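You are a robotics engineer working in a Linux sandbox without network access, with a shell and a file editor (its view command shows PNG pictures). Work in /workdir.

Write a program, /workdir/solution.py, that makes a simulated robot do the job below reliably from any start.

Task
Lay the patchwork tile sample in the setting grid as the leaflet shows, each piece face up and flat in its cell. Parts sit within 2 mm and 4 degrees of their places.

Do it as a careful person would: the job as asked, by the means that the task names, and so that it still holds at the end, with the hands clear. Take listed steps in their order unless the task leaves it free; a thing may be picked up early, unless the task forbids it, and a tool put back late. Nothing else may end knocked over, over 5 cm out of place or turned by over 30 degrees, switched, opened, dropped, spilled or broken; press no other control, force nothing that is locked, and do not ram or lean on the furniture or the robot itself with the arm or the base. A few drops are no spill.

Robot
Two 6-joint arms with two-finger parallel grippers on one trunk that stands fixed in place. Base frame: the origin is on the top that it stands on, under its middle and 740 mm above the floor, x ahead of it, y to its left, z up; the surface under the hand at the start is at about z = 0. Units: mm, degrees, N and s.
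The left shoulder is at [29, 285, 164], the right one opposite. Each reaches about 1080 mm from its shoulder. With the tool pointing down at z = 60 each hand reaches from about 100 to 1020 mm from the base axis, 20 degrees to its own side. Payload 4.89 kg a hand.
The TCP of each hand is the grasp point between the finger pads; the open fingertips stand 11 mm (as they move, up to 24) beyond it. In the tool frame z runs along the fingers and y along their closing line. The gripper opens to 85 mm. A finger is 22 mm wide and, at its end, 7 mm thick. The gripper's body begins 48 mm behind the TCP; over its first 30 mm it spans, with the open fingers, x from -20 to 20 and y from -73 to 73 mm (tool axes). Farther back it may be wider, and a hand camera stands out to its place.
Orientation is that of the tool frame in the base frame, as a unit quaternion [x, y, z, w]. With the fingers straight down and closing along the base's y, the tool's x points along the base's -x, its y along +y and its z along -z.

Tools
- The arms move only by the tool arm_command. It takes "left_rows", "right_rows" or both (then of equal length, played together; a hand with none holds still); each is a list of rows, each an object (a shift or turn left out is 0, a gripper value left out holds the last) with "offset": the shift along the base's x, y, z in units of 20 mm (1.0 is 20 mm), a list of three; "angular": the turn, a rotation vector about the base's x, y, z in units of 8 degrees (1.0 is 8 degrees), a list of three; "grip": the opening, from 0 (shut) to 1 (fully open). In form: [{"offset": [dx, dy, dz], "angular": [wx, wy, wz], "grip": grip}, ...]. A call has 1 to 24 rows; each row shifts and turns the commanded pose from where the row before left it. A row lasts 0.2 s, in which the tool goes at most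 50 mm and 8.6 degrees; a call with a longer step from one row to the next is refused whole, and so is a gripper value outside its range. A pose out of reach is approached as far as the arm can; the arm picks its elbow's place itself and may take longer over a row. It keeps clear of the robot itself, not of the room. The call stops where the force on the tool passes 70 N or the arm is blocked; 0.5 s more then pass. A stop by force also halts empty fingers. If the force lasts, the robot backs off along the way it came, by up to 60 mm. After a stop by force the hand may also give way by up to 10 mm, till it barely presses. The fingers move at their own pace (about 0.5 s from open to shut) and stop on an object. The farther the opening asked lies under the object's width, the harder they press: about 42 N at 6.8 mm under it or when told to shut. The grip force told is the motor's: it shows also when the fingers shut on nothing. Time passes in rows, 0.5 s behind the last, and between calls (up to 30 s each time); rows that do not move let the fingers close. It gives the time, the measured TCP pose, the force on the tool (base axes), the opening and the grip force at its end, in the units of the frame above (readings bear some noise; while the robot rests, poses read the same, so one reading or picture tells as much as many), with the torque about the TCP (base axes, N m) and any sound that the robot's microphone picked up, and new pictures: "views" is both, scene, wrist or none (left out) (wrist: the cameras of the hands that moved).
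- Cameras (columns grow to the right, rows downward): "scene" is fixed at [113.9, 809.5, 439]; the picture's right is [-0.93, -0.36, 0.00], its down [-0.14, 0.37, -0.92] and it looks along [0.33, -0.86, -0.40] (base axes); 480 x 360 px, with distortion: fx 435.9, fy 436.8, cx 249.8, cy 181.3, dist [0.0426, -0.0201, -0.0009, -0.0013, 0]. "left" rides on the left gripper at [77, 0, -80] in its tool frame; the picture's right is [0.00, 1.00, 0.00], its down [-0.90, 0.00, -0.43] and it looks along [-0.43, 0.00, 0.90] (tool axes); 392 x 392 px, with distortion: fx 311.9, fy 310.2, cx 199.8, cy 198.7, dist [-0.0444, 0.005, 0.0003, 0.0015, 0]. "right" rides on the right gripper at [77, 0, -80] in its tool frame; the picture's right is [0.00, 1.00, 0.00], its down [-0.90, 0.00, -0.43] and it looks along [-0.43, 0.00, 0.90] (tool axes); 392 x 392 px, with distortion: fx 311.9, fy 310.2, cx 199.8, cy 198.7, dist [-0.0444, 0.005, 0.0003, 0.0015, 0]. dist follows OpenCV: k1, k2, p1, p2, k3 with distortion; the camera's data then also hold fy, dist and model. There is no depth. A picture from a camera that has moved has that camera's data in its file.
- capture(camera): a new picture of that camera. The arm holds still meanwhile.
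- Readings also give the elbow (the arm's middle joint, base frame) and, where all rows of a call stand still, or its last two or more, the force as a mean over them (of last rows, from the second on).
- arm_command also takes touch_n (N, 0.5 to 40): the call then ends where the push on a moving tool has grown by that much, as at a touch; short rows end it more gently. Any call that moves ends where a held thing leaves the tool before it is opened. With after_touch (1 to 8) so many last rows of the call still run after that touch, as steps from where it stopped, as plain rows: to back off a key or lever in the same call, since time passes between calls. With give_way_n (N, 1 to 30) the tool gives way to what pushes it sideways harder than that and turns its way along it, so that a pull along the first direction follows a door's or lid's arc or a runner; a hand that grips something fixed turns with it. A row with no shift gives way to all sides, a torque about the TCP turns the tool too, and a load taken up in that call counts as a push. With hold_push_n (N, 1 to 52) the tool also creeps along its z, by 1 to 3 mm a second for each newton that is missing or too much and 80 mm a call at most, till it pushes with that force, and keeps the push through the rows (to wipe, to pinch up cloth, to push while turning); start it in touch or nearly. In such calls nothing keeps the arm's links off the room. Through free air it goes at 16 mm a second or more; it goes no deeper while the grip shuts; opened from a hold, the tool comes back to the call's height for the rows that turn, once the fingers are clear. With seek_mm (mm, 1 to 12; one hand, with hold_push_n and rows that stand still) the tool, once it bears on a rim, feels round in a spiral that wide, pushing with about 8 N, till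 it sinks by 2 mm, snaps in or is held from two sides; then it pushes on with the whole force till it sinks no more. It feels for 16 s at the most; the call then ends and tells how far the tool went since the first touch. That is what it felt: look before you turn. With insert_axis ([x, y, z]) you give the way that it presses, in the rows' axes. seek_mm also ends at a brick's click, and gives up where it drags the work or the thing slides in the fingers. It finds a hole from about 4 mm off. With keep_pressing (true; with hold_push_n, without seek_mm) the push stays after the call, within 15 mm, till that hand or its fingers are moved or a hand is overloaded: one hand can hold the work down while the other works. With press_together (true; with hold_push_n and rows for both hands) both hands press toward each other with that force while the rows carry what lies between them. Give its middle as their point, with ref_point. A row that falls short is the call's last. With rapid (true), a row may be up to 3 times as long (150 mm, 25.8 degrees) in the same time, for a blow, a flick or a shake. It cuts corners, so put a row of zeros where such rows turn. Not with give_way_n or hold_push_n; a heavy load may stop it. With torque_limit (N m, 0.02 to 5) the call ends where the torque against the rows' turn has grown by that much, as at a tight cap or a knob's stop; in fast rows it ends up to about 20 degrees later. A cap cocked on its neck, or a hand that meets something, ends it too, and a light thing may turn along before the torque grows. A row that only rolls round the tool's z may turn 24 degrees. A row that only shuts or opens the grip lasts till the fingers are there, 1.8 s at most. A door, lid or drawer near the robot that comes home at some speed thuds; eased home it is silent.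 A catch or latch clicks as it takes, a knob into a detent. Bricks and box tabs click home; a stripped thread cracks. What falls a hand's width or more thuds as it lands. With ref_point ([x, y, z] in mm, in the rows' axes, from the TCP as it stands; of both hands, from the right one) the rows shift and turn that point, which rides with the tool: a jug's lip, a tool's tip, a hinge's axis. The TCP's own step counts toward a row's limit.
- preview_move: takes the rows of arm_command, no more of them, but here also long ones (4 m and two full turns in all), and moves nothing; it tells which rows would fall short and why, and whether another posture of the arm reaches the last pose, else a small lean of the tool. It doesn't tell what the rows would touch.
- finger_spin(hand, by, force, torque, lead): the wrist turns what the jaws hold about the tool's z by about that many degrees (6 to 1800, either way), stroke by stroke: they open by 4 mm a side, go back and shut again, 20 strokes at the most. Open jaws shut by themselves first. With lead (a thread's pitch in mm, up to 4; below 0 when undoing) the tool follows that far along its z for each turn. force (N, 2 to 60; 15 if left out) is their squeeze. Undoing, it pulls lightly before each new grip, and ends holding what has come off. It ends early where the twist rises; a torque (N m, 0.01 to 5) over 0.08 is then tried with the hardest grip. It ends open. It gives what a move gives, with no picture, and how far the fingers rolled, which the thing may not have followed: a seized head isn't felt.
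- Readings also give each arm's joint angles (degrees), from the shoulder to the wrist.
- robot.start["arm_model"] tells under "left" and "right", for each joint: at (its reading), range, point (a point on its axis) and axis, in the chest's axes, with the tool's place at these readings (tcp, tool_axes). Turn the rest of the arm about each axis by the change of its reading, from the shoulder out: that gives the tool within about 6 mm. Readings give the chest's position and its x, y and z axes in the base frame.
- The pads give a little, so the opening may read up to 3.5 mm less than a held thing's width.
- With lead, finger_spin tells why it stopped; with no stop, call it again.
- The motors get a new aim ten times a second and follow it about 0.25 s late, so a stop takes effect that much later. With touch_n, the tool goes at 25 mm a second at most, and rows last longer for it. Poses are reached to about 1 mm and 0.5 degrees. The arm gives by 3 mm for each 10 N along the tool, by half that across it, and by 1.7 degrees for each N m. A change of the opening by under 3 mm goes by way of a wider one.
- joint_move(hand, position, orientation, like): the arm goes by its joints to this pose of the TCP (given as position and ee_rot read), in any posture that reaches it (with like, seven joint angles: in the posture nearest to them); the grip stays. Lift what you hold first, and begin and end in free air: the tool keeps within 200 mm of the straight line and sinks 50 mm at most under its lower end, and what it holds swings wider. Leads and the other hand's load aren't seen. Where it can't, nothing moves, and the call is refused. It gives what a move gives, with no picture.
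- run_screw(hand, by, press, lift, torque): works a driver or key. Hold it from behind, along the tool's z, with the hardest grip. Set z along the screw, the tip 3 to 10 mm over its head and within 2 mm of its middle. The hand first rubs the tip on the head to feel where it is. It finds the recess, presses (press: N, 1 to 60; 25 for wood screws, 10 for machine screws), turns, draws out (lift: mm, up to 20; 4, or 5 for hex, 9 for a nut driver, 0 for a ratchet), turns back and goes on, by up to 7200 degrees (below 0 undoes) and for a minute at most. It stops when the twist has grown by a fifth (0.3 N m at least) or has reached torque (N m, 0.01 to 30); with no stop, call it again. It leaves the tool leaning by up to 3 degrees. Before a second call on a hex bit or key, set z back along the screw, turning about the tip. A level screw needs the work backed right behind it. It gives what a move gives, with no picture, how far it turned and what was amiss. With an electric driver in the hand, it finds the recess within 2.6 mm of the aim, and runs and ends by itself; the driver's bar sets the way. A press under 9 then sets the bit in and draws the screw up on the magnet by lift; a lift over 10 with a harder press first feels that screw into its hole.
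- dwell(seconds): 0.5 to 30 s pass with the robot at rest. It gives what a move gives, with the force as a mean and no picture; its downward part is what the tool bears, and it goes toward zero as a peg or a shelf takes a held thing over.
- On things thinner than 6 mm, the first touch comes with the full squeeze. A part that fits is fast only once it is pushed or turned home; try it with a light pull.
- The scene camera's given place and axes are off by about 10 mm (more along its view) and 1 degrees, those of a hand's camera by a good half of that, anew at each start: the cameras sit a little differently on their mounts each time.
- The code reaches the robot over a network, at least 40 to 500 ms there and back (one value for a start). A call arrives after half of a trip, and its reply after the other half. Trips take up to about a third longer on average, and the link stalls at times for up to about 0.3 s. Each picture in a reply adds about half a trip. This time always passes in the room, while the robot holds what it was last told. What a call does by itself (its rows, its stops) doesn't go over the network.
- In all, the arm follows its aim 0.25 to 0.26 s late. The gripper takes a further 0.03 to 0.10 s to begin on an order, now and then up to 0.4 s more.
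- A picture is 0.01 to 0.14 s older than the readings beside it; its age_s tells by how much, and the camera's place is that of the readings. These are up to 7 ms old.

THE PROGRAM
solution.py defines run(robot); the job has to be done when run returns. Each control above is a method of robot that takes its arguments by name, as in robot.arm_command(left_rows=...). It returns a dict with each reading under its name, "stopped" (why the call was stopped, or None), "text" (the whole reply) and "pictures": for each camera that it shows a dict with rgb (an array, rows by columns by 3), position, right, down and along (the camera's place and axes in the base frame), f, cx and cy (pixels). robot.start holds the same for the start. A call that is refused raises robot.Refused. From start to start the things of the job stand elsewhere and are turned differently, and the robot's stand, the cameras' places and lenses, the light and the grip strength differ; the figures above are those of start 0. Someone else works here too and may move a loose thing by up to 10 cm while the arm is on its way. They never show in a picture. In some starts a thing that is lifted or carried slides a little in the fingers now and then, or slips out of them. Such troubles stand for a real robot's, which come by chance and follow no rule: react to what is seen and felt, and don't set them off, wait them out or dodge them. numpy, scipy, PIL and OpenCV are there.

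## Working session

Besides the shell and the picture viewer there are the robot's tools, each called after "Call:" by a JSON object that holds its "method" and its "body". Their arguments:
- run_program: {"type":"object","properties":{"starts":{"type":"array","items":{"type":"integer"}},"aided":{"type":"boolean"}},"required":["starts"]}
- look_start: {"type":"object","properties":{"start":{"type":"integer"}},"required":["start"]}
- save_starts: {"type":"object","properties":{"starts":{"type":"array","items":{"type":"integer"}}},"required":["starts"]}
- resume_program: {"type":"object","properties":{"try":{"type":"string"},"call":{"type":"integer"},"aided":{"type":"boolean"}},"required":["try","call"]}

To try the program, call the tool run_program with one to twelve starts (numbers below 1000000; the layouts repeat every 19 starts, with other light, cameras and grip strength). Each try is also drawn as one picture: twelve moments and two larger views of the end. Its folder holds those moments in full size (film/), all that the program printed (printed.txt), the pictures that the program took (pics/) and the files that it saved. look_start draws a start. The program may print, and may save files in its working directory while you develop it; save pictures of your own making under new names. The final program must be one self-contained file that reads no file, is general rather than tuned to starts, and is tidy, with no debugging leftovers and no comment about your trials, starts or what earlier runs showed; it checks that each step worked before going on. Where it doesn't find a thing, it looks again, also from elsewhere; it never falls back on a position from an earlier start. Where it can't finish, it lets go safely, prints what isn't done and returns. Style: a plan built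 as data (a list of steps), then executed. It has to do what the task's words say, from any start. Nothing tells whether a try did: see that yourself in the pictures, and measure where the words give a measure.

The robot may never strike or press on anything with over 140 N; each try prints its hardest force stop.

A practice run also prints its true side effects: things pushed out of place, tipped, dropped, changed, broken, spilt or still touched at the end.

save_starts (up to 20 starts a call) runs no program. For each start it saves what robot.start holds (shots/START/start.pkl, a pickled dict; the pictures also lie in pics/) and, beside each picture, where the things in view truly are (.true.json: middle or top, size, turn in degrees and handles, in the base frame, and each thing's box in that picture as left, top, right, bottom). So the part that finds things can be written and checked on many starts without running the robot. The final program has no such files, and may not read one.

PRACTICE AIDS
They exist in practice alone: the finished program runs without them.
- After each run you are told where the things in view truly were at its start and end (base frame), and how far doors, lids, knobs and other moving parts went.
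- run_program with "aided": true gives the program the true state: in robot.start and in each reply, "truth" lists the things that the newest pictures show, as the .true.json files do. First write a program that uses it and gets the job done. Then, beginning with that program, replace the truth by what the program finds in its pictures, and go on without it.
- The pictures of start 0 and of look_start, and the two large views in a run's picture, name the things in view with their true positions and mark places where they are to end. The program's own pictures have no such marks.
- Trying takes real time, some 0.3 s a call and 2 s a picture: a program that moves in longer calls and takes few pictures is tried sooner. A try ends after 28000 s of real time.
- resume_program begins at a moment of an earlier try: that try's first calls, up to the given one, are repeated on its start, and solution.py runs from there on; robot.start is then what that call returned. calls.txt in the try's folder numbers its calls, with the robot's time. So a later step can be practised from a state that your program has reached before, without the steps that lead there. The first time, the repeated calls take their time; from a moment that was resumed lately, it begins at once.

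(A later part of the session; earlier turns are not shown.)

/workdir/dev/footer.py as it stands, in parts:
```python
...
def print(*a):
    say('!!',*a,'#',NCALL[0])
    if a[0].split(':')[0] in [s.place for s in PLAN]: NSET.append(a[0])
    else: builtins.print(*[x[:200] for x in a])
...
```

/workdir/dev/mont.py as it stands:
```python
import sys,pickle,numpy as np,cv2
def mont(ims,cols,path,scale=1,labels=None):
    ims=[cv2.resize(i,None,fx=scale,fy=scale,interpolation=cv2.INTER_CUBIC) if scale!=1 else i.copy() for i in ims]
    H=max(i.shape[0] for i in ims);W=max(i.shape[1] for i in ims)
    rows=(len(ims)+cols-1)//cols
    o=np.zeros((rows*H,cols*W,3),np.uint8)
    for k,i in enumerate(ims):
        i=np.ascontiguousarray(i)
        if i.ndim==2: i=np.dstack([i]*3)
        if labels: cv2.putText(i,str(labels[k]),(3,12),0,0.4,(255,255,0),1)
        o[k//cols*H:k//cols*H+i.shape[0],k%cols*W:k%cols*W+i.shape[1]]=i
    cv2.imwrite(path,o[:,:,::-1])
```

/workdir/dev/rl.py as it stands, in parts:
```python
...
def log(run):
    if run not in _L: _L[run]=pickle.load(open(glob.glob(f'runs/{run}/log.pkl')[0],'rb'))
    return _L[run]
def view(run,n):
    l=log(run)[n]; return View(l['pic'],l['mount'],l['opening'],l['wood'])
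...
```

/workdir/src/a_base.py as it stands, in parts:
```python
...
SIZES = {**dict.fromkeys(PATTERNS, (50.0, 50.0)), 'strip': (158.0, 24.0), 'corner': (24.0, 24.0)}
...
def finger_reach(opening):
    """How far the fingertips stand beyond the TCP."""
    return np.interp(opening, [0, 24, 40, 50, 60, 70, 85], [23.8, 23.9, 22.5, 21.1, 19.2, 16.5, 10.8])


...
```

Call:
{"method": "run_program", "body": {"starts": [1,2,4,6,9,10,11,12,17], "aided": true}}

```text
start 1: the program ran to its end; ended at 865 s after 561 calls; force stops 0; side effects: none; picture: runs/017_start1/film.png
truly, at the start (base frame, mm): star tile middle [167.0, 77.0, 7.0], turned 32.0 degrees; flower tile middle [256.0, 325.0, 13.0], turned -85.0 degrees; diamond tile middle [628.0, 353.0, 7.0], turned -13.0 degrees; diamond tile middle [662.0, 458.0, 7.0], turned 154.0 degrees; scroll tile middle [264.0, 418.0, 13.0], turned -17.0 degrees; wheel tile middle [164.0, 301.0, 7.0], turned -91.0 degrees; flower tile middle [149.0, 223.0, 7.0], turned -142.0 degrees; wheel tile middle [412.0, 417.0, 13.0], turned 10.0 degrees; star tile middle [342.0, 270.0, 13.0], turned -37.0 degrees; border strip middle [382.0, -150.0, 13.0], turned -90.0 degrees; corner piece middle [171.0, -143.0, 7.0], turned 154.0 degrees; border strip middle [382.0, -207.0, 13.0], turned -90.0 degrees; corner piece middle [113.0, -200.0, 7.0], turned 174.0 degrees; border strip middle [382.0, -264.0, 13.0], turned -90.0 degrees; corner piece middle [268.0, -330.0, 13.0], turned -105.0 degrees; border strip middle [382.0, -321.0, 13.0], turned -90.0 degrees
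truly, at the end (base frame, mm): star tile middle [404.0, 99.0, 25.0], turned 0.0 degrees; flower tile middle [296.0, 99.0, 25.0], turned -90.0 degrees; diamond tile middle [350.0, 99.0, 25.0], turned 89.0 degrees; diamond tile middle [404.0, -9.0, 25.0], turned -180.0 degrees; scroll tile middle [350.0, 45.0, 25.0], turned 0.0 degrees; wheel tile middle [350.0, -9.0, 25.0], turned -90.0 degrees; flower tile middle [404.0, 45.0, 25.0], turned -90.0 degrees; wheel tile middle [296.0, 45.0, 25.0], turned 0.0 degrees; star tile middle [296.0, -9.0, 25.0], turned -90.0 degrees; border strip middle [445.0, 45.0, 25.0], turned 0.0 degrees; corner piece middle [171.0, -143.0, 7.0], turned 154.0 degrees; border strip middle [350.0, 140.0, 25.0], turned 90.0 degrees; border strip middle [356.0, -95.0, 7.0], turned -91.0 degrees; corner piece middle [268.0, -330.0, 13.0], turned -105.0 degrees; border strip middle [382.0, -321.0, 13.0], turned -90.0 degrees; corner piece middle [202.0, -309.0, 7.0], turned -1.0 degrees
Stopped: too many setbacks.
Not done: strip, right border; strip, near border; corner, far left corner; corner, far right corner; corner, near left corner; corner, near right corner
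VERDICT 6 bad [('right border', array([45.5, 18. ,  1. ])), ('near border', array([134.4,   0. ,   0. ]))] worst [0.2 0.  1. ]
19 setbacks

start 2: the program ran to its end; ended at 505 s after 291 calls; force stops 0; side effects: none; picture: runs/017_start2/film.png
truly, at the start (base frame, mm): star tile middle [350.0, 335.0, 13.0], turned -92.0 degrees; flower tile middle [386.0, 255.0, 13.0], turned -17.0 degrees; diamond tile middle [155.0, 255.0, 7.0], turned 122.0 degrees; scroll tile middle [578.0, 433.0, 7.0], turned 158.0 degrees; wheel tile middle [167.0, 109.0, 7.0], turned 106.0 degrees; flower tile middle [269.0, 407.0, 13.0], turned -77.0 degrees; wheel tile middle [432.0, 335.0, 13.0], turned -90.0 degrees; star tile middle [362.0, 434.0, 13.0], turned 103.0 degrees; border strip middle [382.0, -149.0, 13.0], turned -90.0 degrees; corner piece middle [169.0, -50.0, 7.0], turned 174.0 degrees; border strip middle [369.0, -377.0, 7.0], turned -93.0 degrees; corner piece middle [166.0, -225.0, 7.0], turned -69.0 degrees; border strip middle [382.0, -263.0, 13.0], turned -90.0 degrees; corner piece middle [133.0, -277.0, 7.0], turned -53.0 degrees; border strip middle [382.0, -320.0, 13.0], turned -90.0 degrees; corner piece middle [302.0, -201.0, 13.0], turned -94.0 degrees
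truly, at the end (base frame, mm): star tile middle [404.0, 99.0, 25.0], turned -90.0 degrees; flower tile middle [404.0, 45.0, 25.0], turned 0.0 degrees; diamond tile middle [255.0, 345.0, 31.0], turned -1.0 degrees; diamond tile middle [404.0, -9.0, 25.0], turned 90.0 degrees; scroll tile middle [578.0, 433.0, 7.0], turned 158.0 degrees; wheel tile middle [167.0, 109.0, 7.0], turned 106.0 degrees; flower tile middle [269.0, 407.0, 13.0], turned -77.0 degrees; wheel tile middle [432.0, 335.0, 13.0], turned -90.0 degrees; star tile middle [362.0, 434.0, 13.0], turned 103.0 degrees; border strip middle [382.0, -149.0, 13.0], turned -90.0 degrees; corner piece middle [169.0, -50.0, 7.0], turned 174.0 degrees; border strip middle [369.0, -377.0, 7.0], turned -93.0 degrees; corner piece middle [166.0, -225.0, 7.0], turned -69.0 degrees; border strip middle [382.0, -263.0, 13.0], turned -90.0 degrees; border strip middle [382.0, -320.0, 13.0], turned -90.0 degrees; corner piece middle [302.0, -201.0, 13.0], turned -94.0 degrees
Stopped: no diamond piece is in sight.
Not done: diamond, middle row, left; scroll, centre; wheel, middle row, right; flower, near row, left; wheel, near row, middle; star, near row, right; strip, far border; strip, left border; strip, rig
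VERDICT 14 bad [('middle row, left', array([120.8,   0. ,   0. ])), ('centre', array([450.1,  18. ,  22. ]))] worst [0.2 0.  0. ]
2 setbacks

start 4: the program ran to its end; ended at 784 s after 512 calls; force stops 0; side effects: none; picture: runs/017_start4/film.png
truly, at the start (base frame, mm): star tile middle [350.0, 335.0, 13.0], turned -92.0 degrees; flower tile middle [643.0, 419.0, 7.0], turned -96.0 degrees; diamond tile middle [270.0, 394.0, 13.0], turned 11.0 degrees; diamond tile middle [444.0, 257.0, 13.0], turned -130.0 degrees; scroll tile middle [432.0, 417.0, 13.0], turned -90.0 degrees; wheel tile middle [280.0, 326.0, 13.0], turned -3.0 degrees; flower tile middle [143.0, 281.0, 7.0], turned 58.0 degrees; wheel tile middle [360.0, 246.0, 13.0], turned -160.0 degrees; star tile middle [350.0, 417.0, 13.0], turned -88.0 degrees; border strip middle [129.0, -276.0, 7.0], turned 14.0 degrees; corner piece middle [142.0, -131.0, 7.0], turned 19.0 degrees; border strip middle [392.0, -201.0, 13.0], turned -89.0 degrees; corner piece middle [347.0, -381.0, 7.0], turned -108.0 degrees; border strip middle [312.0, -245.0, 13.0], turned -91.0 degrees; corner piece middle [186.0, -6.0, 7.0], turned 60.0 degrees; border strip middle [393.0, -315.0, 13.0], turned -89.0 degrees
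truly, at the end (base frame, mm): star tile middle [404.0, 99.0, 25.0], turned -90.0 degrees; flower tile middle [297.0, 99.0, 25.0], turned -90.0 degrees; diamond tile middle [350.0, 99.0, 25.0], turned 0.0 degrees; diamond tile middle [404.0, -9.0, 25.0], turned -90.0 degrees; scroll tile middle [350.0, 45.0, 25.0], turned -90.0 degrees; wheel tile middle [296.0, 45.0, 25.0], turned 0.0 degrees; flower tile middle [404.0, 45.0, 25.0], turned 180.0 degrees; wheel tile middle [350.0, -9.0, 25.0], turned 180.0 degrees; star tile middle [296.0, -9.0, 25.0], turned -180.0 degrees; border strip middle [350.0, -50.0, 25.0], turned -90.0 degrees; corner piece middle [142.0, -131.0, 7.0], turned 19.0 degrees; border strip middle [445.0, 45.0, 25.0], turned 0.0 degrees; corner piece middle [347.0, -381.0, 7.0], turned -108.0 degrees; border strip middle [350.0, 140.0, 25.0], turned -90.0 degrees; corner piece middle [186.0, -6.0, 7.0], turned 60.0 degrees; border strip middle [256.0, 51.0, 27.0], turned 180.0 degrees
Stopped: the strip piece does not sink into its cell.
Not done: strip, near border; corner, far left corner; corner, far right corner; corner, near left corner; corner, near right corner
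VERDICT 5 bad [('near border', array([  6.,   2., 178.])), ('far left corner', array([297.2,  18. ,  30. ]))] worst [1.3 0.  0. ]
4 setbacks

start 6: the program ran to its end; ended at 980 s after 653 calls; force stops 0; side effects: none; picture: runs/017_start6/film.png
truly, at the start (base frame, mm): star tile middle [429.0, 416.0, 13.0], turned -29.0 degrees; flower tile middle [432.0, 253.0, 13.0], turned -90.0 degrees; diamond tile middle [267.0, 357.0, 13.0], turned 150.0 degrees; diamond tile middle [162.0, 104.0, 7.0], turned 13.0 degrees; scroll tile middle [594.0, 372.0, 7.0], turned 136.0 degrees; wheel tile middle [323.0, 260.0, 13.0], turned 126.0 degrees; flower tile middle [107.0, 310.0, 7.0], turned 69.0 degrees; wheel tile middle [432.0, 335.0, 13.0], turned -90.0 degrees; star tile middle [350.0, 417.0, 13.0], turned -88.0 degrees; border strip middle [386.0, -154.0, 13.0], turned -90.0 degrees; corner piece middle [184.0, -112.0, 7.0], turned -131.0 degrees; border strip middle [386.0, -211.0, 13.0], turned -90.0 degrees; border strip middle [386.0, -268.0, 13.0], turned -90.0 degrees; corner piece middle [363.0, -381.0, 7.0], turned -118.0 degrees; border strip middle [386.0, -325.0, 13.0], turned -90.0 degrees; corner piece middle [255.0, -247.0, 13.0], turned 166.0 degrees
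truly, at the end (base frame, mm): star tile middle [404.0, 99.0, 25.0], turned -90.0 degrees; flower tile middle [404.0, 45.0, 25.0], turned -90.0 degrees; diamond tile middle [350.0, 99.0, 25.0], turned 180.0 degrees; diamond tile middle [404.0, -9.0, 25.0], turned 90.0 degrees; scroll tile middle [350.0, 45.0, 25.0], turned 91.0 degrees; wheel tile middle [350.0, -9.0, 25.0], turned 90.0 degrees; flower tile middle [296.0, 99.0, 25.0], turned 90.0 degrees; wheel tile middle [296.0, 45.0, 25.0], turned -90.0 degrees; star tile middle [296.0, -9.0, 25.0], turned 90.0 degrees; border strip middle [446.0, 45.0, 25.0], turned -180.0 degrees; corner piece middle [445.0, 140.0, 25.0], turned 180.0 degrees; border strip middle [350.0, 140.0, 25.0], turned 90.0 degrees; corner piece middle [255.0, 140.0, 25.0], turned 0.0 degrees; border strip middle [350.0, -50.0, 25.0], turned -90.0 degrees; corner piece middle [255.0, -50.0, 25.0], turned -90.0 degrees; border strip middle [255.0, 45.0, 25.0], turned 0.0 degrees
All pieces are laid.
VERDICT 1 bad [('far right corner', array([189.8,   0. ,   0. ]))] worst [0.9 0.  1. ]
3 setbacks

start 9: the program crashed; ended at 1904 s after 2356 calls; force stops 0; side effects: corner is still touched; picture: runs/017_start9/film.png
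truly, at the start (base frame, mm): star tile middle [300.0, 335.0, 13.0], turned -92.0 degrees; flower tile middle [397.0, 356.0, 13.0], turned 161.0 degrees; diamond tile middle [91.0, 269.0, 7.0], turned 64.0 degrees; diamond tile middle [300.0, 253.0, 13.0], turned -92.0 degrees; scroll tile middle [590.0, 414.0, 7.0], turned -154.0 degrees; wheel tile middle [218.0, 253.0, 13.0], turned -88.0 degrees; flower tile middle [224.0, 363.0, 13.0], turned -87.0 degrees; wheel tile middle [594.0, 285.0, 7.0], turned 96.0 degrees; star tile middle [300.0, 417.0, 13.0], turned -88.0 degrees; border strip middle [332.0, -150.0, 13.0], turned -90.0 degrees; corner piece middle [97.0, -315.0, 7.0], turned -73.0 degrees; border strip middle [332.0, -207.0, 13.0], turned -90.0 degrees; corner piece middle [102.0, -234.0, 7.0], turned 70.0 degrees; border strip middle [294.0, -265.0, 13.0], turned 84.0 degrees; corner piece middle [159.0, -374.0, 7.0], turned 148.0 degrees; border strip middle [332.0, -321.0, 13.0], turned -90.0 degrees
truly, at the end (base frame, mm): star tile middle [354.0, 99.0, 25.0], turned -90.0 degrees; flower tile middle [354.0, 45.0, 25.0], turned 180.0 degrees; diamond tile middle [300.0, 99.0, 25.0], turned 90.0 degrees; diamond tile middle [354.0, -9.0, 25.0], turned -90.0 degrees; scroll tile middle [300.0, 45.0, 25.0], turned -180.0 degrees; wheel tile middle [300.0, -9.0, 25.0], turned -90.0 degrees; flower tile middle [246.0, 99.0, 25.0], turned -90.0 degrees; wheel tile middle [246.0, 45.0, 25.0], turned 90.0 degrees; star tile middle [246.0, -9.0, 25.0], turned -180.0 degrees; border strip middle [395.0, 45.0, 25.0], turned 0.0 degrees; corner piece middle [97.0, -318.0, 17.0], turned -88.0 degrees; border strip middle [300.0, 140.0, 25.0],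 turned -90.0 degrees; corner piece middle [395.0, 140.0, 25.0], turned 90.0 degrees; border strip middle [300.0, -50.0, 25.0], turned 90.0 degrees; corner piece middle [395.0, -50.0, 25.0], turned 180.0 degrees; border strip middle [205.0, 45.0, 25.0], turned -180.0 degrees
Stopped: too many setbacks.
While clearing the hands: there is no free spot for the corner piece.
Not done: corner, near right corner
25 setbacks
Traceback (most recent call last):
  File "solution.py", line 1237, in run
    try: _run(_Spy(robot)); _verdict()
                            ~~~~~~~~^^
  File "solution.py", line 1224, in _verdict
    j.travel(camera_at(np.r_[j.bench.grid[:2],330],0,CAMERA_SLANT),opening=85); j.arm.look(); j.park()
                                                                                              ~~~~~~^^
  File "solution.py", line 863, in park
    raise Setback(f'the {self.arm.name} arm finds no way to its resting place')
<run_path>.Setback: the right arm finds no way to its resting place

start 10: the program ran to its end; ended at 1211 s after 953 calls; force stops 0; side effects: none; picture: runs/017_start10/film.png
truly, at the start (base frame, mm): star tile middle [161.0, 86.0, 7.0], turned -170.0 degrees; flower tile middle [623.0, 112.0, 7.0], turned -126.0 degrees; diamond tile middle [268.0, 217.0, 13.0], turned -88.0 degrees; diamond tile middle [366.0, 123.0, 13.0], turned 13.0 degrees; scroll tile middle [447.0, 200.0, 13.0], turned -113.0 degrees; wheel tile middle [152.0, 6.0, 7.0], turned -65.0 degrees; flower tile middle [351.0, 207.0, 13.0], turned 66.0 degrees; wheel tile middle [260.0, 45.0, 13.0], turned 42.0 degrees; star tile middle [142.0, 190.0, 7.0], turned -106.0 degrees; border strip middle [386.0, -340.0, 13.0], turned -90.0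 degrees; corner piece middle [187.0, -465.0, 7.0], turned -123.0 degrees; border strip middle [376.0, -412.0, 13.0], turned 89.0 degrees; corner piece middle [167.0, -358.0, 7.0], turned 23.0 degrees; border strip middle [385.0, -454.0, 13.0], turned -90.0 degrees; corner piece middle [243.0, -340.0, 13.0], turned 37.0 degrees; border strip middle [385.0, -511.0, 13.0], turned -90.0 degrees
truly, at the end (base frame, mm): star tile middle [404.0, -101.0, 25.0], turned -90.0 degrees; flower tile middle [296.0, -101.0, 25.0], turned -180.0 degrees; diamond tile middle [350.0, -101.0, 25.0], turned 179.0 degrees; diamond tile middle [404.0, -209.0, 25.0], turned -90.0 degrees; scroll tile middle [350.0, -155.0, 25.0], turned -180.0 degrees; wheel tile middle [296.0, -155.0, 25.0], turned -90.0 degrees; flower tile middle [404.0, -155.0, 25.0], turned 0.0 degrees; wheel tile middle [350.0, -209.0, 25.0], turned 0.0 degrees; star tile middle [296.0, -208.0, 25.0], turned -90.0 degrees; border strip middle [445.0, -155.0, 25.0], turned 0.0 degrees; corner piece middle [256.0, -59.0, 25.0], turned -90.0 degrees; border strip middle [350.0, -60.0, 25.0], turned 90.0 degrees; corner piece middle [446.0, -250.0, 25.0], turned 0.0 degrees; border strip middle [350.0, -250.0, 25.0], turned -90.0 degrees; corner piece middle [446.0, -60.0, 25.0], turned 90.0 degrees; border strip middle [256.0, -155.0, 25.0], turned 0.0 degrees
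Stopped: too many setbacks.
Not done: corner, near right corner
VERDICT 1 bad [('near right corner', array([190.8,   0. ,   0. ]))] worst [1.6 0.  1. ]
16 setbacks

start 11: the program crashed; ended at 479 s after 1396 calls; force stops 0; side effects: tile is still touched; picture: runs/017_start11/film.png
truly, at the start (base frame, mm): star tile middle [364.0, 538.0, 13.0], turned -91.0 degrees; flower tile middle [165.0, 370.0, 7.0], turned -10.0 degrees; diamond tile middle [268.0, 517.0, 13.0], turned -88.0 degrees; diamond tile middle [445.0, 494.0, 13.0], turned 101.0 degrees; scroll tile middle [605.0, 394.0, 7.0], turned -97.0 degrees; wheel tile middle [166.0, 513.0, 7.0], turned 48.0 degrees; flower tile middle [178.0, 230.0, 7.0], turned 73.0 degrees; wheel tile middle [533.0, 421.0, 7.0], turned 2.0 degrees; star tile middle [280.0, 365.0, 13.0], turned -89.0 degrees; border strip middle [386.0, -53.0, 13.0], turned -87.0 degrees; corner piece middle [197.0, 99.0, 7.0], turned 83.0 degrees; border strip middle [389.0, -109.0, 13.0], turned -87.0 degrees; corner piece middle [182.0, -223.0, 7.0], turned -70.0 degrees; border strip middle [392.0, -166.0, 13.0], turned -87.0 degrees; corner piece middle [260.0, -109.0, 13.0], turned -27.0 degrees; border strip middle [395.0, -223.0, 13.0], turned -87.0 degrees
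truly, at the end (base frame, mm): flower tile middle [155.0, 375.0, 16.0], turned -25.0 degrees; diamond tile middle [350.0, 199.0, 25.0], turned -180.0 degrees; diamond tile middle [404.0, 91.0, 25.0], turned 90.0 degrees; scroll tile middle [350.0, 145.0, 25.0], turned -90.0 degrees; wheel tile middle [166.0, 513.0, 7.0], turned 48.0 degrees; flower tile middle [404.0, 145.0, 25.0], turned 90.0 degrees; wheel tile middle [350.0, 91.0, 25.0], turned -90.0 degrees; star tile middle [404.0, 199.0, 25.0], turned -90.0 degrees; border strip middle [386.0, -53.0, 13.0], turned -87.0 degrees; border strip middle [389.0, -109.0, 13.0], turned -87.0 degrees; corner piece middle [182.0, -223.0, 7.0], turned -70.0 degrees; border strip middle [392.0, -166.0, 13.0], turned -87.0 degrees; corner piece middle [260.0, -109.0, 13.0], turned -27.0 degrees; border strip middle [395.0, -223.0, 13.0], turned -87.0 degrees; tile board middle [350.0, 435.0, 5.0], turned -90.0 degrees; blue pyjama top middle [324.0, -400.0, 29.0]
Stopped: too many setbacks.
While clearing the hands: there is no free spot for the flower piece.
Not done: flower, near row, left; wheel, near row, middle; star, near row, right; strip, far border; strip, left border; strip, right border; strip, near border; corner, far left corner; corner, far r
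14 setbacks
Traceback (most recent call last):
  File "solution.py", line 1237, in run
    try: _run(_Spy(robot)); _verdict()
                            ~~~~~~~~^^
  File "solution.py", line 1224, in _verdict
    j.travel(camera_at(np.r_[j.bench.grid[:2],330],0,CAMERA_SLANT),opening=85); j.arm.look(); j.park()
                                                                                              ~~~~~~^^
  File "solution.py", line 863, in park
    raise Setback(f'the {self.arm.name} arm finds no way to its resting place')
<run_path>.Setback: the left arm finds no way to its resting place

start 12: the program ran to its end; ended at 1015 s after 688 calls; force stops 0; side effects: none; picture: runs/017_start12/film.png
truly, at the start (base frame, mm): star tile middle [350.0, 335.0, 13.0], turned -92.0 degrees; flower tile middle [397.0, 258.0, 13.0], turned -107.0 degrees; diamond tile middle [171.0, 107.0, 7.0], turned -5.0 degrees; scroll tile middle [432.0, 417.0, 13.0], turned -90.0 degrees; wheel tile middle [166.0, 187.0, 7.0], turned 154.0 degrees; flower tile middle [273.0, 395.0, 13.0], turned -9.0 degrees; wheel tile middle [432.0, 335.0, 13.0], turned -90.0 degrees; star tile middle [350.0, 417.0, 13.0], turned -88.0 degrees; border strip middle [144.0, -67.0, 7.0], turned -163.0 degrees; corner piece middle [158.0, -324.0, 7.0], turned -15.0 degrees; border strip middle [382.0, -206.0, 13.0], turned -90.0 degrees; corner piece middle [274.0, -274.0, 13.0], turned -115.0 degrees; border strip middle [382.0, -263.0, 13.0], turned -90.0 degrees; corner piece middle [199.0, -284.0, 7.0], turned -179.0 degrees; border strip middle [382.0, -320.0, 13.0], turned -90.0 degrees; corner piece middle [125.0, -261.0, 7.0], turned 167.0 degrees
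truly, at the end (base frame, mm): star tile middle [404.0, 99.0, 25.0], turned -90.0 degrees; flower tile middle [296.0, 99.0, 25.0], turned -90.0 degrees; diamond tile middle [350.0, 99.0, 25.0], turned -90.0 degrees; diamond tile middle [404.0, -9.0, 25.0], turned 1.0 degrees; scroll tile middle [350.0, 45.0, 25.0], turned -90.0 degrees; wheel tile middle [350.0, -9.0, 25.0], turned 180.0 degrees; flower tile middle [404.0, 45.0, 25.0], turned 0.0 degrees; wheel tile middle [296.0, 45.0, 25.0], turned 0.0 degrees; star tile middle [296.0, -9.0, 25.0], turned -180.0 degrees; border strip middle [445.0, 45.0, 25.0], turned -180.0 degrees; corner piece middle [255.0, -50.0, 25.0], turned 0.0 degrees; border strip middle [350.0, 140.0, 25.0], turned -90.0 degrees; corner piece middle [445.0, 140.0, 25.0], turned -90.0 degrees; border strip middle [350.0, -50.0, 25.0], turned -90.0 degrees; corner piece middle [445.0, -50.0, 25.0], turned -180.0 degrees; border strip middle [255.0, 45.0, 25.0], turned 0.0 degrees
All pieces are laid.
VERDICT 1 bad [('near left corner', array([189.7,   0. ,   0. ]))] worst [0.3 0.  1. ]
4 setbacks

start 17: the program crashed; ended at 378 s after 1691 calls; force stops 0; side effects: tile is still touched; picture: runs/017_start17/film.png
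truly, at the start (base frame, mm): star tile middle [288.0, 287.0, 13.0], turned -9.0 degrees; diamond tile middle [247.0, 193.0, 13.0], turned 28.0 degrees; scroll tile middle [575.0, 451.0, 7.0], turned 15.0 degrees; wheel tile middle [122.0, -55.0, 7.0], turned -92.0 degrees; flower tile middle [202.0, 369.0, 13.0], turned 74.0 degrees; wheel tile middle [403.0, 279.0, 13.0], turned 177.0 degrees; star tile middle [300.0, 367.0, 13.0], turned -88.0 degrees; border strip middle [332.0, -199.0, 13.0], turned -90.0 degrees; corner piece middle [198.0, -422.0, 11.0], turned -100.0 degrees; border strip middle [332.0, -257.0, 13.0], turned -90.0 degrees; corner piece middle [121.0, 11.0, 7.0], turned -18.0 degrees; border strip middle [287.0, -317.0, 13.0], turned 92.0 degrees; corner piece middle [245.0, -432.0, 7.0], turned -27.0 degrees; border strip middle [391.0, -441.0, 7.0], turned -89.0 degrees; corner piece middle [128.0, -290.0, 7.0], turned -10.0 degrees; tile leaflet middle [563.0, -7.0, 133.0], turned -91.0 degrees
truly, at the end (base frame, mm): star tile middle [354.0, 49.0, 25.0], turned 0.0 degrees; flower tile middle [354.0, -5.0, 25.0], turned -180.0 degrees; diamond tile middle [33.0, 296.0, 21.0], turned 49.0 degrees; diamond tile middle [354.0, -59.0, 25.0], turned 90.0 degrees; scroll tile middle [575.0, 451.0, 7.0], turned 15.0 degrees; wheel tile middle [122.0, -55.0, 7.0], turned -92.0 degrees; flower tile middle [202.0, 369.0, 13.0], turned 74.0 degrees; wheel tile middle [403.0, 279.0, 13.0], turned 177.0 degrees; star tile middle [300.0, 367.0, 13.0], turned -88.0 degrees; border strip middle [332.0, -199.0, 13.0], turned -90.0 degrees; border strip middle [332.0, -257.0, 13.0], turned -90.0 degrees; corner piece middle [121.0, 11.0, 7.0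], turned -18.0 degrees; border strip middle [287.0, -317.0, 13.0], turned 92.0 degrees; corner piece middle [245.0, -432.0, 7.0], turned -27.0 degrees; border strip middle [391.0, -441.0, 7.0], turned -89.0 degrees; corner piece middle [128.0, -290.0, 7.0], turned -10.0 degrees
Stopped: too many setbacks.
While clearing the hands: there is no free spot for the diamond piece.
Not done: diamond, middle row, left; scroll, centre; wheel, middle row, right; flower, near row, left; wheel, near row, middle; star, near row, right; strip, far border; strip, left border; strip, rig
14 setbacks
Traceback (most recent call last):
  File "solution.py", line 1237, in run
    try: _run(_Spy(robot)); _verdict()
                            ~~~~~~~~^^
  File "solution.py", line 1224, in _verdict
    j.travel(camera_at(np.r_[j.bench.grid[:2],330],0,CAMERA_SLANT),opening=85); j.arm.look(); j.park()
                                                                                              ~~~~~~^^
  File "solution.py", line 863, in park
    raise Setback(f'the {self.arm.name} arm finds no way to its resting place')
<run_path>.Setback: the left arm finds no way to its resting place
```

```bash
cd /workdir; for s in 1 2 4 6 9 10 11 12 17; do echo "== $s"; grep '^!!' runs/017_start$s/trace.txt | sed 's/ # .*//' | cut -c1-110 | uniq -c | head -14; done
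```

```text
== 1
      1 !! left border: the strip piece slipped from the fingers
      4 !! left border: the fingers missed the strip piece
      2 !! right border: the strip piece slipped from the fingers
     12 !! right border: the fingers do not get down beside the strip piece
      1 !! Stopped: too many setbacks.
      1 !! Not done: strip, right border; strip, near border; corner, far left corner; corner, far right corner; corne
== 2
      1 !! far row, right: the diamond piece slipped from the fingers
      1 !! middle row, left: the diamond piece slipped from the fingers
      1 !! Stopped: no diamond piece is in sight.
      1 !! Not done: diamond, middle row, left; scroll, centre; wheel, middle row, right; flower, near row, left; whee
== 4
      1 !! far row, middle: the flower piece slipped from the fingers
      2 !! left border: the strip piece does not sit squarely in the fingers
      1 !! near border: the strip piece slipped from the fingers
      1 !! Stopped: the strip piece does not sink into its cell.
      1 !! Not done: strip, near border; corner, far left corner; corner, far right corner; corner, near left corner; 
== 6
      1 !! near row, left: the left arm stopped short (None)
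      1 !! near row, right: the star piece slipped from the fingers
      1 !! near border: the strip piece does not sit squarely in the fingers
      1 !! All pieces are laid.
== 9
      2 !! far row, middle: the flower piece slipped from the fingers
      1 !! middle row, left: the diamond piece slipped from the fingers
      1 !! near row, left: the flower piece is not where it was
      2 !! near row, middle: the wheel piece slipped from the fingers
      2 !! near border: the strip piece slipped from the fingers
      1 !! near border: the strip piece does not sit squarely in the fingers
      1 !! far right corner: the right arm stopped short (None)
      1 !! near left corner: the corner piece slipped from the fingers
      1 !! near right corner: the right arm stopped short (None)
      1 !! near right corner: the fingers do not get down beside the corner piece
      1 !! near right corner: the right arm stopped short (None)
      1 !! near right corner: the fingers do not get down beside the corner piece
      1 !! near right corner: the corner piece is not where it was
      1 !! near right corner: the right arm stopped short (None)
== 10
      1 !! centre: the scroll piece does not sit squarely in the fingers
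      1 !! near row, right: the fingers do not get down beside the star piece
      1 !! right border: the strip piece slipped from the fingers
     13 !! near right corner: the right hand does not reach the cell
      1 !! Stopped: too many setbacks.
      1 !! Not done: corner, near right corner
== 11
      1 !! near row, left: the fingers do not get down beside the flower piece
      3 !! near row, left: the left arm stopped short (None)
     10 !! near row, left: there is no free spot for the flower piece
      1 !! Stopped: too many setbacks.
      1 !! While clearing the hands: there is no free spot for the flower piece.
      1 !! Not done: flower, near row, left; wheel, near row, middle; star, near row, right; strip, far border; strip,
== 12
      1 !! far row, left: the star piece is not where it was
      1 !! middle row, left: the fingers do not get down beside the diamond piece
      1 !! middle row, left: the left arm stopped short (None)
      1 !! near row, middle: the wheel piece does not sit squarely in the fingers
      1 !! All pieces are laid.
== 17
      1 !! middle row, left: the left arm stopped short (None)
     13 !! middle row, left: there is no free spot for the diamond piece
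      1 !! Stopped: too many setbacks.
      1 !! While clearing the hands: there is no free spot for the diamond piece.
      1 !! Not done: diamond, middle row, left; scroll, centre; wheel, middle row, right; flower, near row, left; whee
```

```bash
cd /workdir && echo == 1; sed -n '/LAID left border/,$p' runs/017_start1/trace.txt | cut -c1-200 | head -32; echo == 2; sed -n '/LAID far row, right/,$p' runs/017_start2/trace.txt | cut -c1-250 | head -16; echo == 4;  sed -n '/LAID right border/,$p' runs/017_start4/trace.txt | cut -c1-200 | head -42
```

```text
== 1
LAID left border t 1683 # 444
 grip strip right [ 381.4 -264.4   36.5    0.1    0.     0. ] open 37 sq True cost 0.1 legs 1 # 445
    confirm pic 92 [ 381.9 -263.4   19.1    0.1    0.     0. ] 1.58 err [-0.1 -0.4 -0.9  0.1]
    confirm pic 93 [ 381.9 -263.4   19.1    0.1    0.     0. ] 1.5 err [-0.1 -0.4 -0.9  0.1]
!! right border: the strip piece slipped from the fingers # 453
  observe pic 94 [('strip', 381, -321, 19, 0, 0, 0, 1.7), ('strip', 381, -263, 19, 179, 0, 0, 1.6)]
 grip strip right [ 381.4 -263.1   38.3   -0.2    0.     0. ] open 37 sq True cost 0.1 legs 1 # 457
    confirm pic 95 [ 381.7 -263.3   18.6  180.1    0.     0. ] 1.57 err [-0.3 -0.3 -1.4  0.1]
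    confirm pic 96 [ 381.6 -263.1   19.4  180.1    0.     0. ] 1.5 err [-0.4 -0.1 -0.6  0.1]
 took [ 381.5 -263.1   20.   180.2    0.     0. ] 1.5 w 24.1 err [-0.5 -0.1  0.   0.2]
  astray right [349.6 -49.5  68.9  -0.1  -0.1   0. ] [350.9 -66.4  75.2   0.2  -0.2  -0.5] stopped in row 8 (right hand): the held thing left the tool; the comma
!! right border: the strip piece slipped from the fingers # 467
  observe pic 97 [('strip', 355, -94, 14, 0, 0, 0, 1.6)]
 grip strip right [355.4 -94.8  33.7  -0.3   0.    0. ] open 31 sq True cost 40.5 legs 1 # 471
    confirm pic 98 [354.5 -95.   15.   -0.5   0.    0. ] 1.44 err [-1.5 -0.   1.   0.5]
    confirm pic 99 [354.7 -95.   14.6  -0.6   0.    0. ] 1.39 err [-1.3 -0.   0.6  0.4]
!! right border: the fingers do not get down beside the strip piece # 476
 grip strip right [356.  -95.1  33.1  -0.6  10.    0. ] open 31 sq True cost 53.7 legs 1 # 478
    confirm pic 100 [355.1 -95.1  15.2  -0.5   0.    0. ] 1.47 err [-0.9 -0.1  1.2  0.5]
    confirm pic 101 [355.1 -95.2  14.6  -0.6   0.    0. ] 1.38 err [-0.9 -0.2  0.6  0.4]
!! right border: the fingers do not get down beside the strip piece # 483
 grip strip right [355.3 -95.2  32.9  -0.5   0.    0. ] open 31 sq True cost 68.5 legs 1 # 485
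    confirm pic 102 [354.9 -95.   14.   -0.5   0.    0. ] 1.43 err [-1.1 -0.  -0.   0.5]
    confirm pic 103 [354.8 -95.   14.4  -0.6   0.    0. ] 1.39 err [-1.2 -0.   0.4  0.4]
!! right border: the fingers do not get down beside the strip piece # 490
 grip strip right [356.  -95.1  33.1  -0.6  10.    0. ] open 31 sq True cost 81.7 legs 1 # 492
    confirm pic 104 [354.8 -94.8  16.2  -0.6   0.    0. ] 1.46 err [-1.2  0.2  2.2  0.4]
    confirm pic 105 [355.1 -95.1  14.6  -0.6   0.    0. ] 1.39 err [-0.9 -0.1  0.6  0.4]
!! right border: the fingers do not get down beside the strip piece # 497
 grip strip right [355.2 -95.1  32.9  -0.6   0.    0. ] open 31 sq True cost 96.5 legs 1 # 499
    confirm pic 106 [354.8 -95.1  14.1  -0.5   0.    0. ] 1.43 err [-1.2 -0.1  0.1  0.5]
    confirm pic 107 [354.9 -95.2  14.5  -0.6   0.    0. ] 1.39 err [-1.1 -0.2  0.5  0.4]
== 2
LAID far row, right t 756 # 184
 grip diamond left [186.5 445.9  26.3  -5.9  30.    0. ] open 63 sq False cost 14.4 legs 1 # 185
    confirm pic 45 [187.8 444.2  19.   83.5  -0.2 -12.1] 1.23 err [0.3 0.1 0.1 0.5] TILT 11
    confirm pic 46 [187.8 444.2  18.5  83.6  -0.8 -11.4] 1.31 err [ 0.1  0.2 -0.3  0.6] TILT 11
 took [187.8 444.2  18.5  83.6  -0.8 -11.4] 1.31 w 50.0 err [ 0.1  0.2 -0.3  0.6] TILT 11
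  astray left [371.5 260.5  43.9  -6.4  30.    0. ] [353.2 279.9  76.6  -6.3  30.2   0.3] stopped in row 9 (left hand): the held thing left the tool; the comman
!! middle row, left: the diamond piece slipped from the fingers # 195
  observe pic 47 []
  observe pic 47 []
  observe pic 47 []
  observe pic 48 []
  observe pic 48 []
  observe pic 48 []
  observe pic 49 []
  observe pic 49 []
  observe pic 49 []
== 4
LAID right border t 1587 # 442
 grip strip right [ 392.9 -316.5   36.6    0.5    0.     0. ] open 37 sq True cost 0.1 legs 1 # 443
    confirm pic 91 [ 392.8 -315.3   19.2    0.6    0.     0. ] 1.74 err [-0.2 -0.3 -0.8 -0.4]
    confirm pic 92 [ 392.9 -315.4   19.8    0.7    0.     0. ] 1.65 err [-0.1 -0.4 -0.2 -0.3]
 took [ 392.9 -315.4   20.     0.7    0.     0. ] 1.65 w 24.0 err [-0.1 -0.4  0.  -0.3]
  astray right [254.9  45.1  69.   89.9   0.2   0. ] [ 314.9 -111.2   75.1   51.2    0.5   -0.4] stopped in row 10 (right hand): the held thing left the tool; the comm
!! near border: the strip piece slipped from the fingers # 453
  observe pic 93 [('strip', 346, -192, 18, 18, 0, 0, 1.8)]
 grip strip right [ 346.6 -192.2   37.6   18.6    0.     0. ] open 37 sq True cost 0.0 legs 1 # 457
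    confirm pic 94 [ 345.6 -191.3   19.4   18.5    0.     0. ] 1.73 err [-0.4 -0.3 -0.6  0.5] TILT 180
    confirm pic 95 [ 345.5 -191.1   19.9   18.5    0.     0. ] 1.6 err [-0.5 -0.1 -0.1  0.5] TILT 180
 took [ 345.5 -191.1   20.    18.5    0.     0. ] 1.6 w 24.0 err [-0.5 -0.1  0.   0.5] TILT 180
    put_in pic 96 [255.4  43.6  51.1  89.6  -1.2   0.1] 1.57 inhand [ 2.5  0.4 18.3] err [-0.6 -2.3  1.1 -0.4] TILT 180
    seat pic 97 [254.8  43.   40.1  89.8   0.    0. ] 1.01 err [-0.2 -4.   6.1 -0.2] TILT 178
 top 34.5
  stir [255.   45.3  58.3  90.2  -0.    0.2] [254.5  47.3  58.4  90.6  -0.2   0.1]
    seat pic 98 [255.1  43.1  51.8  90.2   2.2  -0.2] 1.68 err [ 0.1 -6.2 17.8  0.2] TILT 178
 top 34.6
  stir [254.8  44.7  58.4  90.3  -0.    0.2] [254.4  45.5  58.4  89.9  -0.2   0.3]
    seat pic 99 [255.4  43.4  52.2  90.1   2.7  -1.6] 1.69 err [-0.4 -8.  18.2  0.1] TILT 178
 top 34.6
  stir [255.2  44.6  58.4  90.3   0.2  -0.1] [255.4  44.2  58.3  90.5   0.1   0.1]
    seat pic 100 [255.3  43.4  48.5  89.8  -0.3  -1.1] 1.68 err [-0.6 -8.6 14.5 -0.2] TILT 178
 top 34.8
  stir [255.8  44.7  58.6  90.1   0.1  -0.2] [256.1  42.9  58.   90.2  -0.1   0.1]
    seat pic 101 [254.7  42.6  40.1  89.6  -7.2  -1.3] 1.23 err [ -1.1 -10.5   6.1  -0.4] TILT 178
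 top 34.4
  stir [255.2  45.2  58.2  90.2   0.   -0.2] [256.7  42.8  58.   90.6  -0.2  -0. ]
!! Stopped: the strip piece does not sink into its cell. # 505
!! Not done: strip, near border; corner, far left corner; corner, far right corner; corner, near left corner; corner, near right corner # 507
VERDICT [('near border', array([  6.,   2., 178.])), ('far left corner', array([297.2,  18. ,  30. ])), ('far right corner', array([262.5,  18. ,  30. ])), ('near left corner', array([161.5,  18. ,  3
```

```bash
cd /workdir && cat > dev/t_slide.py <<'E'
import sys;sys.path.insert(0,'dev')
from rl import *
kindof=lambda t:{'border':'strip'}.get(t['name'].split()[0],t['name'].split()[0])
for run in sys.argv[1:]:
    out=[]
    for n,l in enumerate(log(run)):
        f=l.get('fit')
        if f and f[2]=='put_in':
            v=view(run,n); c=[t for t in l['truth'] if kindof(t)==f[0] and 'centre' in t]
            if not c: continue
            t=min(c,key=lambda t:np.linalg.norm(np.array(t['centre'])-f[1][:3]))
            top=np.array(t['centre'])+[0,0,7]; o=(top-v.tool_place)@v.tool_axes; e=(f[1][:3]-v.tool_place)@v.tool_axes
            depth=finger_reach(SIZES[f[0]][1])-o[2]
            out.append(f"{n}{f[0][:2]} x{o[0]:.0f}({e[0]-o[0]:+.0f}) d{depth:.0f}({o[2]-e[2]:+.0f})"+(f" T{t['tilt']}" if t['tilt']>1 else ''))
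    print(run,' | '.join(out))
E
python3 dev/t_slide.py 017_start{1,2,4,6,9,10,11,12,17}; grep -h "held thing" runs/017*/trace.txt | cut -c1-140
```

```text
017_start1 30st x-0(-1) d5(-1) | 34fl x-1(-2) d5(-1) | 38di x-0(-1) d5(-1) | 42di x1(-1) d5(+0) | 46sc x-2(-1) d4(+1) | 52wh x-0(-0) d5(-0) | 56fl x-2(-1) d5(-0) | 60wh x0(-1) d5(-1) | 64st x0(-1) d5(-1) | 70st x-0(-0) d5(-0) | 90st x0(+1) d4(-0)
017_start2 30st x0(-1) d5(-1) | 34fl x1(-1) d5(-1) | 43di x-0(-0) d5(-0)
017_start4 30st x0(-1) d5(-1) | 41fl x0(-1) d5(-1) | 45di x-1(-1) d5(-1) | 49di x-3(-0) d5(-1) | 53sc x-1(-0) d6(-1) | 57wh x-1(-0) d5(-0) | 61fl x-1(-1) d5(-1) | 65wh x-2(-1) d5(+0) | 69st x-1(-0) d5(-1) | 73st x-0(+2) d5(-0) | 77st x-1(+2) d5(-1) | 80st x-1(+2) d5(-1) | 83st x-0(+1) d6(+1) | 89st x1(-0) d5(-0) | 96st x0(+2) d5(+1) T180
017_start6 30st x1(-1) d5(-0) | 34fl x1(-1) d4(-1) | 38di x1(-1) d5(+0) | 42di x-3(+1) d2(+1) T3 | 46sc x0(-1) d4(+0) | 50wh x0(-0) d5(-0) | 57fl x0(-1) d4(-0) | 61wh x1(-1) d4(-0) | 68st x-0(-1) d5(-1) | 74st x-0(+2) d4(+0) | 80st x-0(+0) d4(+0) | 84st x-0(+0) d5(-1) | 88st x1(+2) d5(-1) | 91st x-0(-0) d5(-2) | 95co x-0(-1) d5(-1) | 99co x1(-1) d6(-2) | 105co x-1(-1) d4(+0) | 109co x1(-1) d5(-1)
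017_start9 30st x-0(-1) d5(-1) | 44fl x0(-1) d4(-1) | 48di x-0(-0) d5(-1) | 59di x-0(-1) d5(-1) | 63sc x1(-1) d5(-1) | 67wh x-2(-1) d6(-1) | 77fl x-0(-1) d4(-1) | 87wh x1(-1) d4(-0) | 91st x-3(-0) d5(-0) | 95st x-0(+2) d5(+1) | 99st x0(+2) d4(+2) | 105st x-0(+1) d5(-0) | 121st x-0(+1) d8(-3) T2 | 124st x-1(-0) d5(+1) | 130co x0(-0) d5(-1) | 137co x-0(-2) d5(-2) | 146co x1(-2) d-13(+20)
017_start10 31st x1(-1) d5(+0) | 35fl x1(-0) d5(-0) | 39di x-1(-0) d4(-0) | 43di x0(-1) d5(-0) | 47sc x1(-1) d5(-0) | 50sc x1(-1) d5(-0) | 54wh x0(-1) d5(+0) | 58fl x0(-1) d5(-1) | 62wh x0(-1) d5(+0) | 68st x-2(-0) d4(+0) | 72st x-1(+2) d5(-0) | 76st x0(-0) d5(+0) | 80st x0(-0) d4(-0) | 85st x-1(+2) d5(+2) | 91co x1(-2) d5(-3) | 97co x-0(-1) d5(-2) | 103co x-0(-1) d5(-1)
017_start11 32st x-2(-0) d5(-1) | 36fl x-2(-2) d4(-1) | 40di x-0(-1) d5(-1) | 44di x-2(-1) d5(-0) | 50sc x-0(-1) d6(-2) | 54wh x0(-0) d5(-0)
017_start12 32st x0(-1) d5(-1) | 36fl x-3(-1) d5(-0) | 41di x-0(-1) d5(+0) | 49di x-2(-1) d5(+0) | 53sc x0(-1) d5(+0) | 57wh x0(-1) d4(-1) | 61fl x-0(-1) d5(-0) | 65wh x1(-0) d4(+0) | 68wh x0(-1) d4(+0) | 72st x-0(-1) d6(-1) | 76st x0(+0) d5(-0) | 80st x-0(+2) d5(+0) | 84st x-0(-0) d5(-0) | 88st x1(-1) d4(-0) | 92co x-0(-1) d5(-3) | 98co x-0(-1) d6(-2) | 104co x1(-2) d-11(+16) | 110co x0(-1) d5(-1)
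017_start17 30st x0(-1) d5(-1) | 34fl x-0(-1) d5(-1) | 38di x1(-1) d5(-0)
  astray right [350.  140.2  69.1   0.3  -0.1   0. ] [296.8 -67.6  75.2  54.5   0.3  -0.5] stopped in row 8 (right hand): the held thing lef
  astray right [349.6 -49.5  68.9  -0.1  -0.1   0. ] [350.9 -66.4  75.2   0.2  -0.2  -0.5] stopped in row 8 (right hand): the held thing lef
  astray left [279.  261.6  66.1  32.    0.    0. ] [279.5 261.7  65.8  32.3   0.1  -0.1] stopped in row 5 (left hand): the held thing left 
  astray left [371.5 260.5  43.9  -6.4  30.    0. ] [353.2 279.9  76.6  -6.3  30.2   0.3] stopped in row 9 (left hand): the held thing left 
  astray left [403.8  45.2  66.3   0.3   0.1   0. ] [403.5  46.   74.    0.5   0.2   0.1] stopped in row 10 (left hand): the held thing left
  astray right [254.9  45.1  69.   89.9   0.2   0. ] [ 314.9 -111.2   75.1   51.2    0.5   -0.4] stopped in row 10 (right hand): the held th
  astray left [296.4  -8.5  66.3 -90.1  -0.2   0. ] [332.2 266.   76.2 -31.    0.4   0.9] stopped in row 7 (left hand): the held thing left 
  astray left [353.6  45.1  66.3   0.2   0.    0. ] [358.6  83.9  76.6  -2.3  -0.3   0.8] stopped in row 10 (left hand): the held thing left
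  astray left [353.8  45.3  66.4   0.1   0.    0. ] [362.7 113.1  74.7  -3.3  -0.2   0.5] stopped in row 6 (left hand): the held thing left 
  astray left [299.3  99.3  66.2   0.    0.1   0. ] [361.2 347.8  76.2 -23.7  -0.5  -0. ] stopped in row 8 (left hand): the held thing left 
  astray left [245.5  45.5  66.3  -0.2  -0.2   0. ] [314.7 204.1  74.8 -47.8   0.2   0.8] stopped in row 14 (left hand): the held thing left
  astray left [246.4  45.3  66.5  -0.3   2.4   0. ] [308.4 184.   74.3 -41.9   0.8   0.8] stopped in row 4 (left hand): the held thing left 
  astray right [204.8  44.6  69.1  89.9   0.1   0. ] [ 396.7 -373.5   74.7  -14.9   -0.2   -0.3] stopped in row 5 (right hand): the held thi
  astray right [204.7  44.4  68.9  90.   -0.    0. ] [ 310.9 -190.5   76.9   34.3    0.3   -0.6] stopped in row 9 (right hand): the held thi
  astray right [ 213.8 -384.2   59.2   12.1   30.     0. ] [ 213.5 -384.2   59.3   12.5   30.1    0.4] stopped in row 5 (right hand): the he
```

```bash
cd /workdir && sed -n '/LAID far border/,/LAID left border/p' runs/017_start1/trace.txt | cut -c1-170 | head -24; python3 - <<'E'
import sys;sys.path.insert(0,'dev')
from rl import *
L=[('017_start4',n) for n in (91,92,94,95)]+[('017_start2',n) for n in (47,48)]+[('017_start1',n) for n in (76,77)]
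mont([log(r)[n]['pic']['rgb'] for r,n in L],4,'tmp/a.png',1,[r[4:]+' '+str(n) for r,n in L])
E
```

```text
LAID far border t 1359 # 344
 grip strip right [ 346.5 -206.3   30.2    0.2    0.     0. ] open 37 sq False cost 12.6 legs 1 # 345
    confirm pic 72 [ 382.6 -206.5   18.9    0.1    0.     0. ] 1.54 err [ 0.6 -0.5 -1.1  0.1]
    confirm pic 73 [ 382.1 -206.6   19.6    0.1    0.     0. ] 1.47 err [ 0.1 -0.6 -0.4  0.1]
 took [ 382.  -206.5   20.     0.1    0.     0. ] 1.47 w 24.0 err [-0.  -0.5  0.   0.1]
 set down [ 261.1 -207.3   17.   -90.     0.     0. ]
 grip strip right [ 261.1 -207.3   35.9   90.     0.     0. ] open 37 sq True cost 1.2 legs 1 # 360
    confirm pic 74 [ 260.6 -207.3   19.2  -89.8    0.     0. ] 1.48 err [-0.4 -0.3 -0.8  0.2]
    confirm pic 75 [ 260.6 -207.6   20.1  -89.8    0.     0. ] 1.47 err [-0.4 -0.6  0.1  0.2]
 took [ 260.6 -207.6   20.   -89.8    0.     0. ] 1.47 w 24.0 err [-0.4 -0.6  0.   0.2]
  astray right [350.  140.2  69.1   0.3  -0.1   0. ] [296.8 -67.6  75.2  54.5   0.3  -0.5] stopped in row 8 (right hand): the held thing left the tool; the comma
!! left border: the strip piece slipped from the fingers # 371
  observe pic 76 []
  observe pic 76 []
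  observe pic 76 []
  observe pic 77 []
  observe pic 77 [('strip', 292, -90, 34, 51, 0, 0, 1.2)]
 grip strip right [292.5 -90.7  53.7  51.7   0.    0. ] open 37 sq True cost 0.3 legs 1 # 378
    confirm pic 78 [290.2 -93.3  41.5  54.8  -2.1   4.9] 1.47 err [-0.2  0.3  7.5 -2.2] TILT 12
    confirm pic 79 [289.4 -93.1  45.2  54.5   0.    0. ] 0.93 err [-0.6 -0.1 11.2 -2.5] TILT 12
!! left border: the fingers missed the strip piece # 384
 grip strip right [290.1 -92.1  64.2  54.5  10.    0. ] open 37 sq True cost 13.5 legs 1 # 386
    confirm pic 80 [291.7 -91.8  40.7  55.1   0.    0. ] 1.51 err [ 1.7  1.2  6.7 -1.9] TILT 12
    confirm pic 81 [291.5 -91.7  41.6  54.9   0.    0. ] 1.21 err [ 1.5  1.3  7.6 -2.1] TILT 12
```

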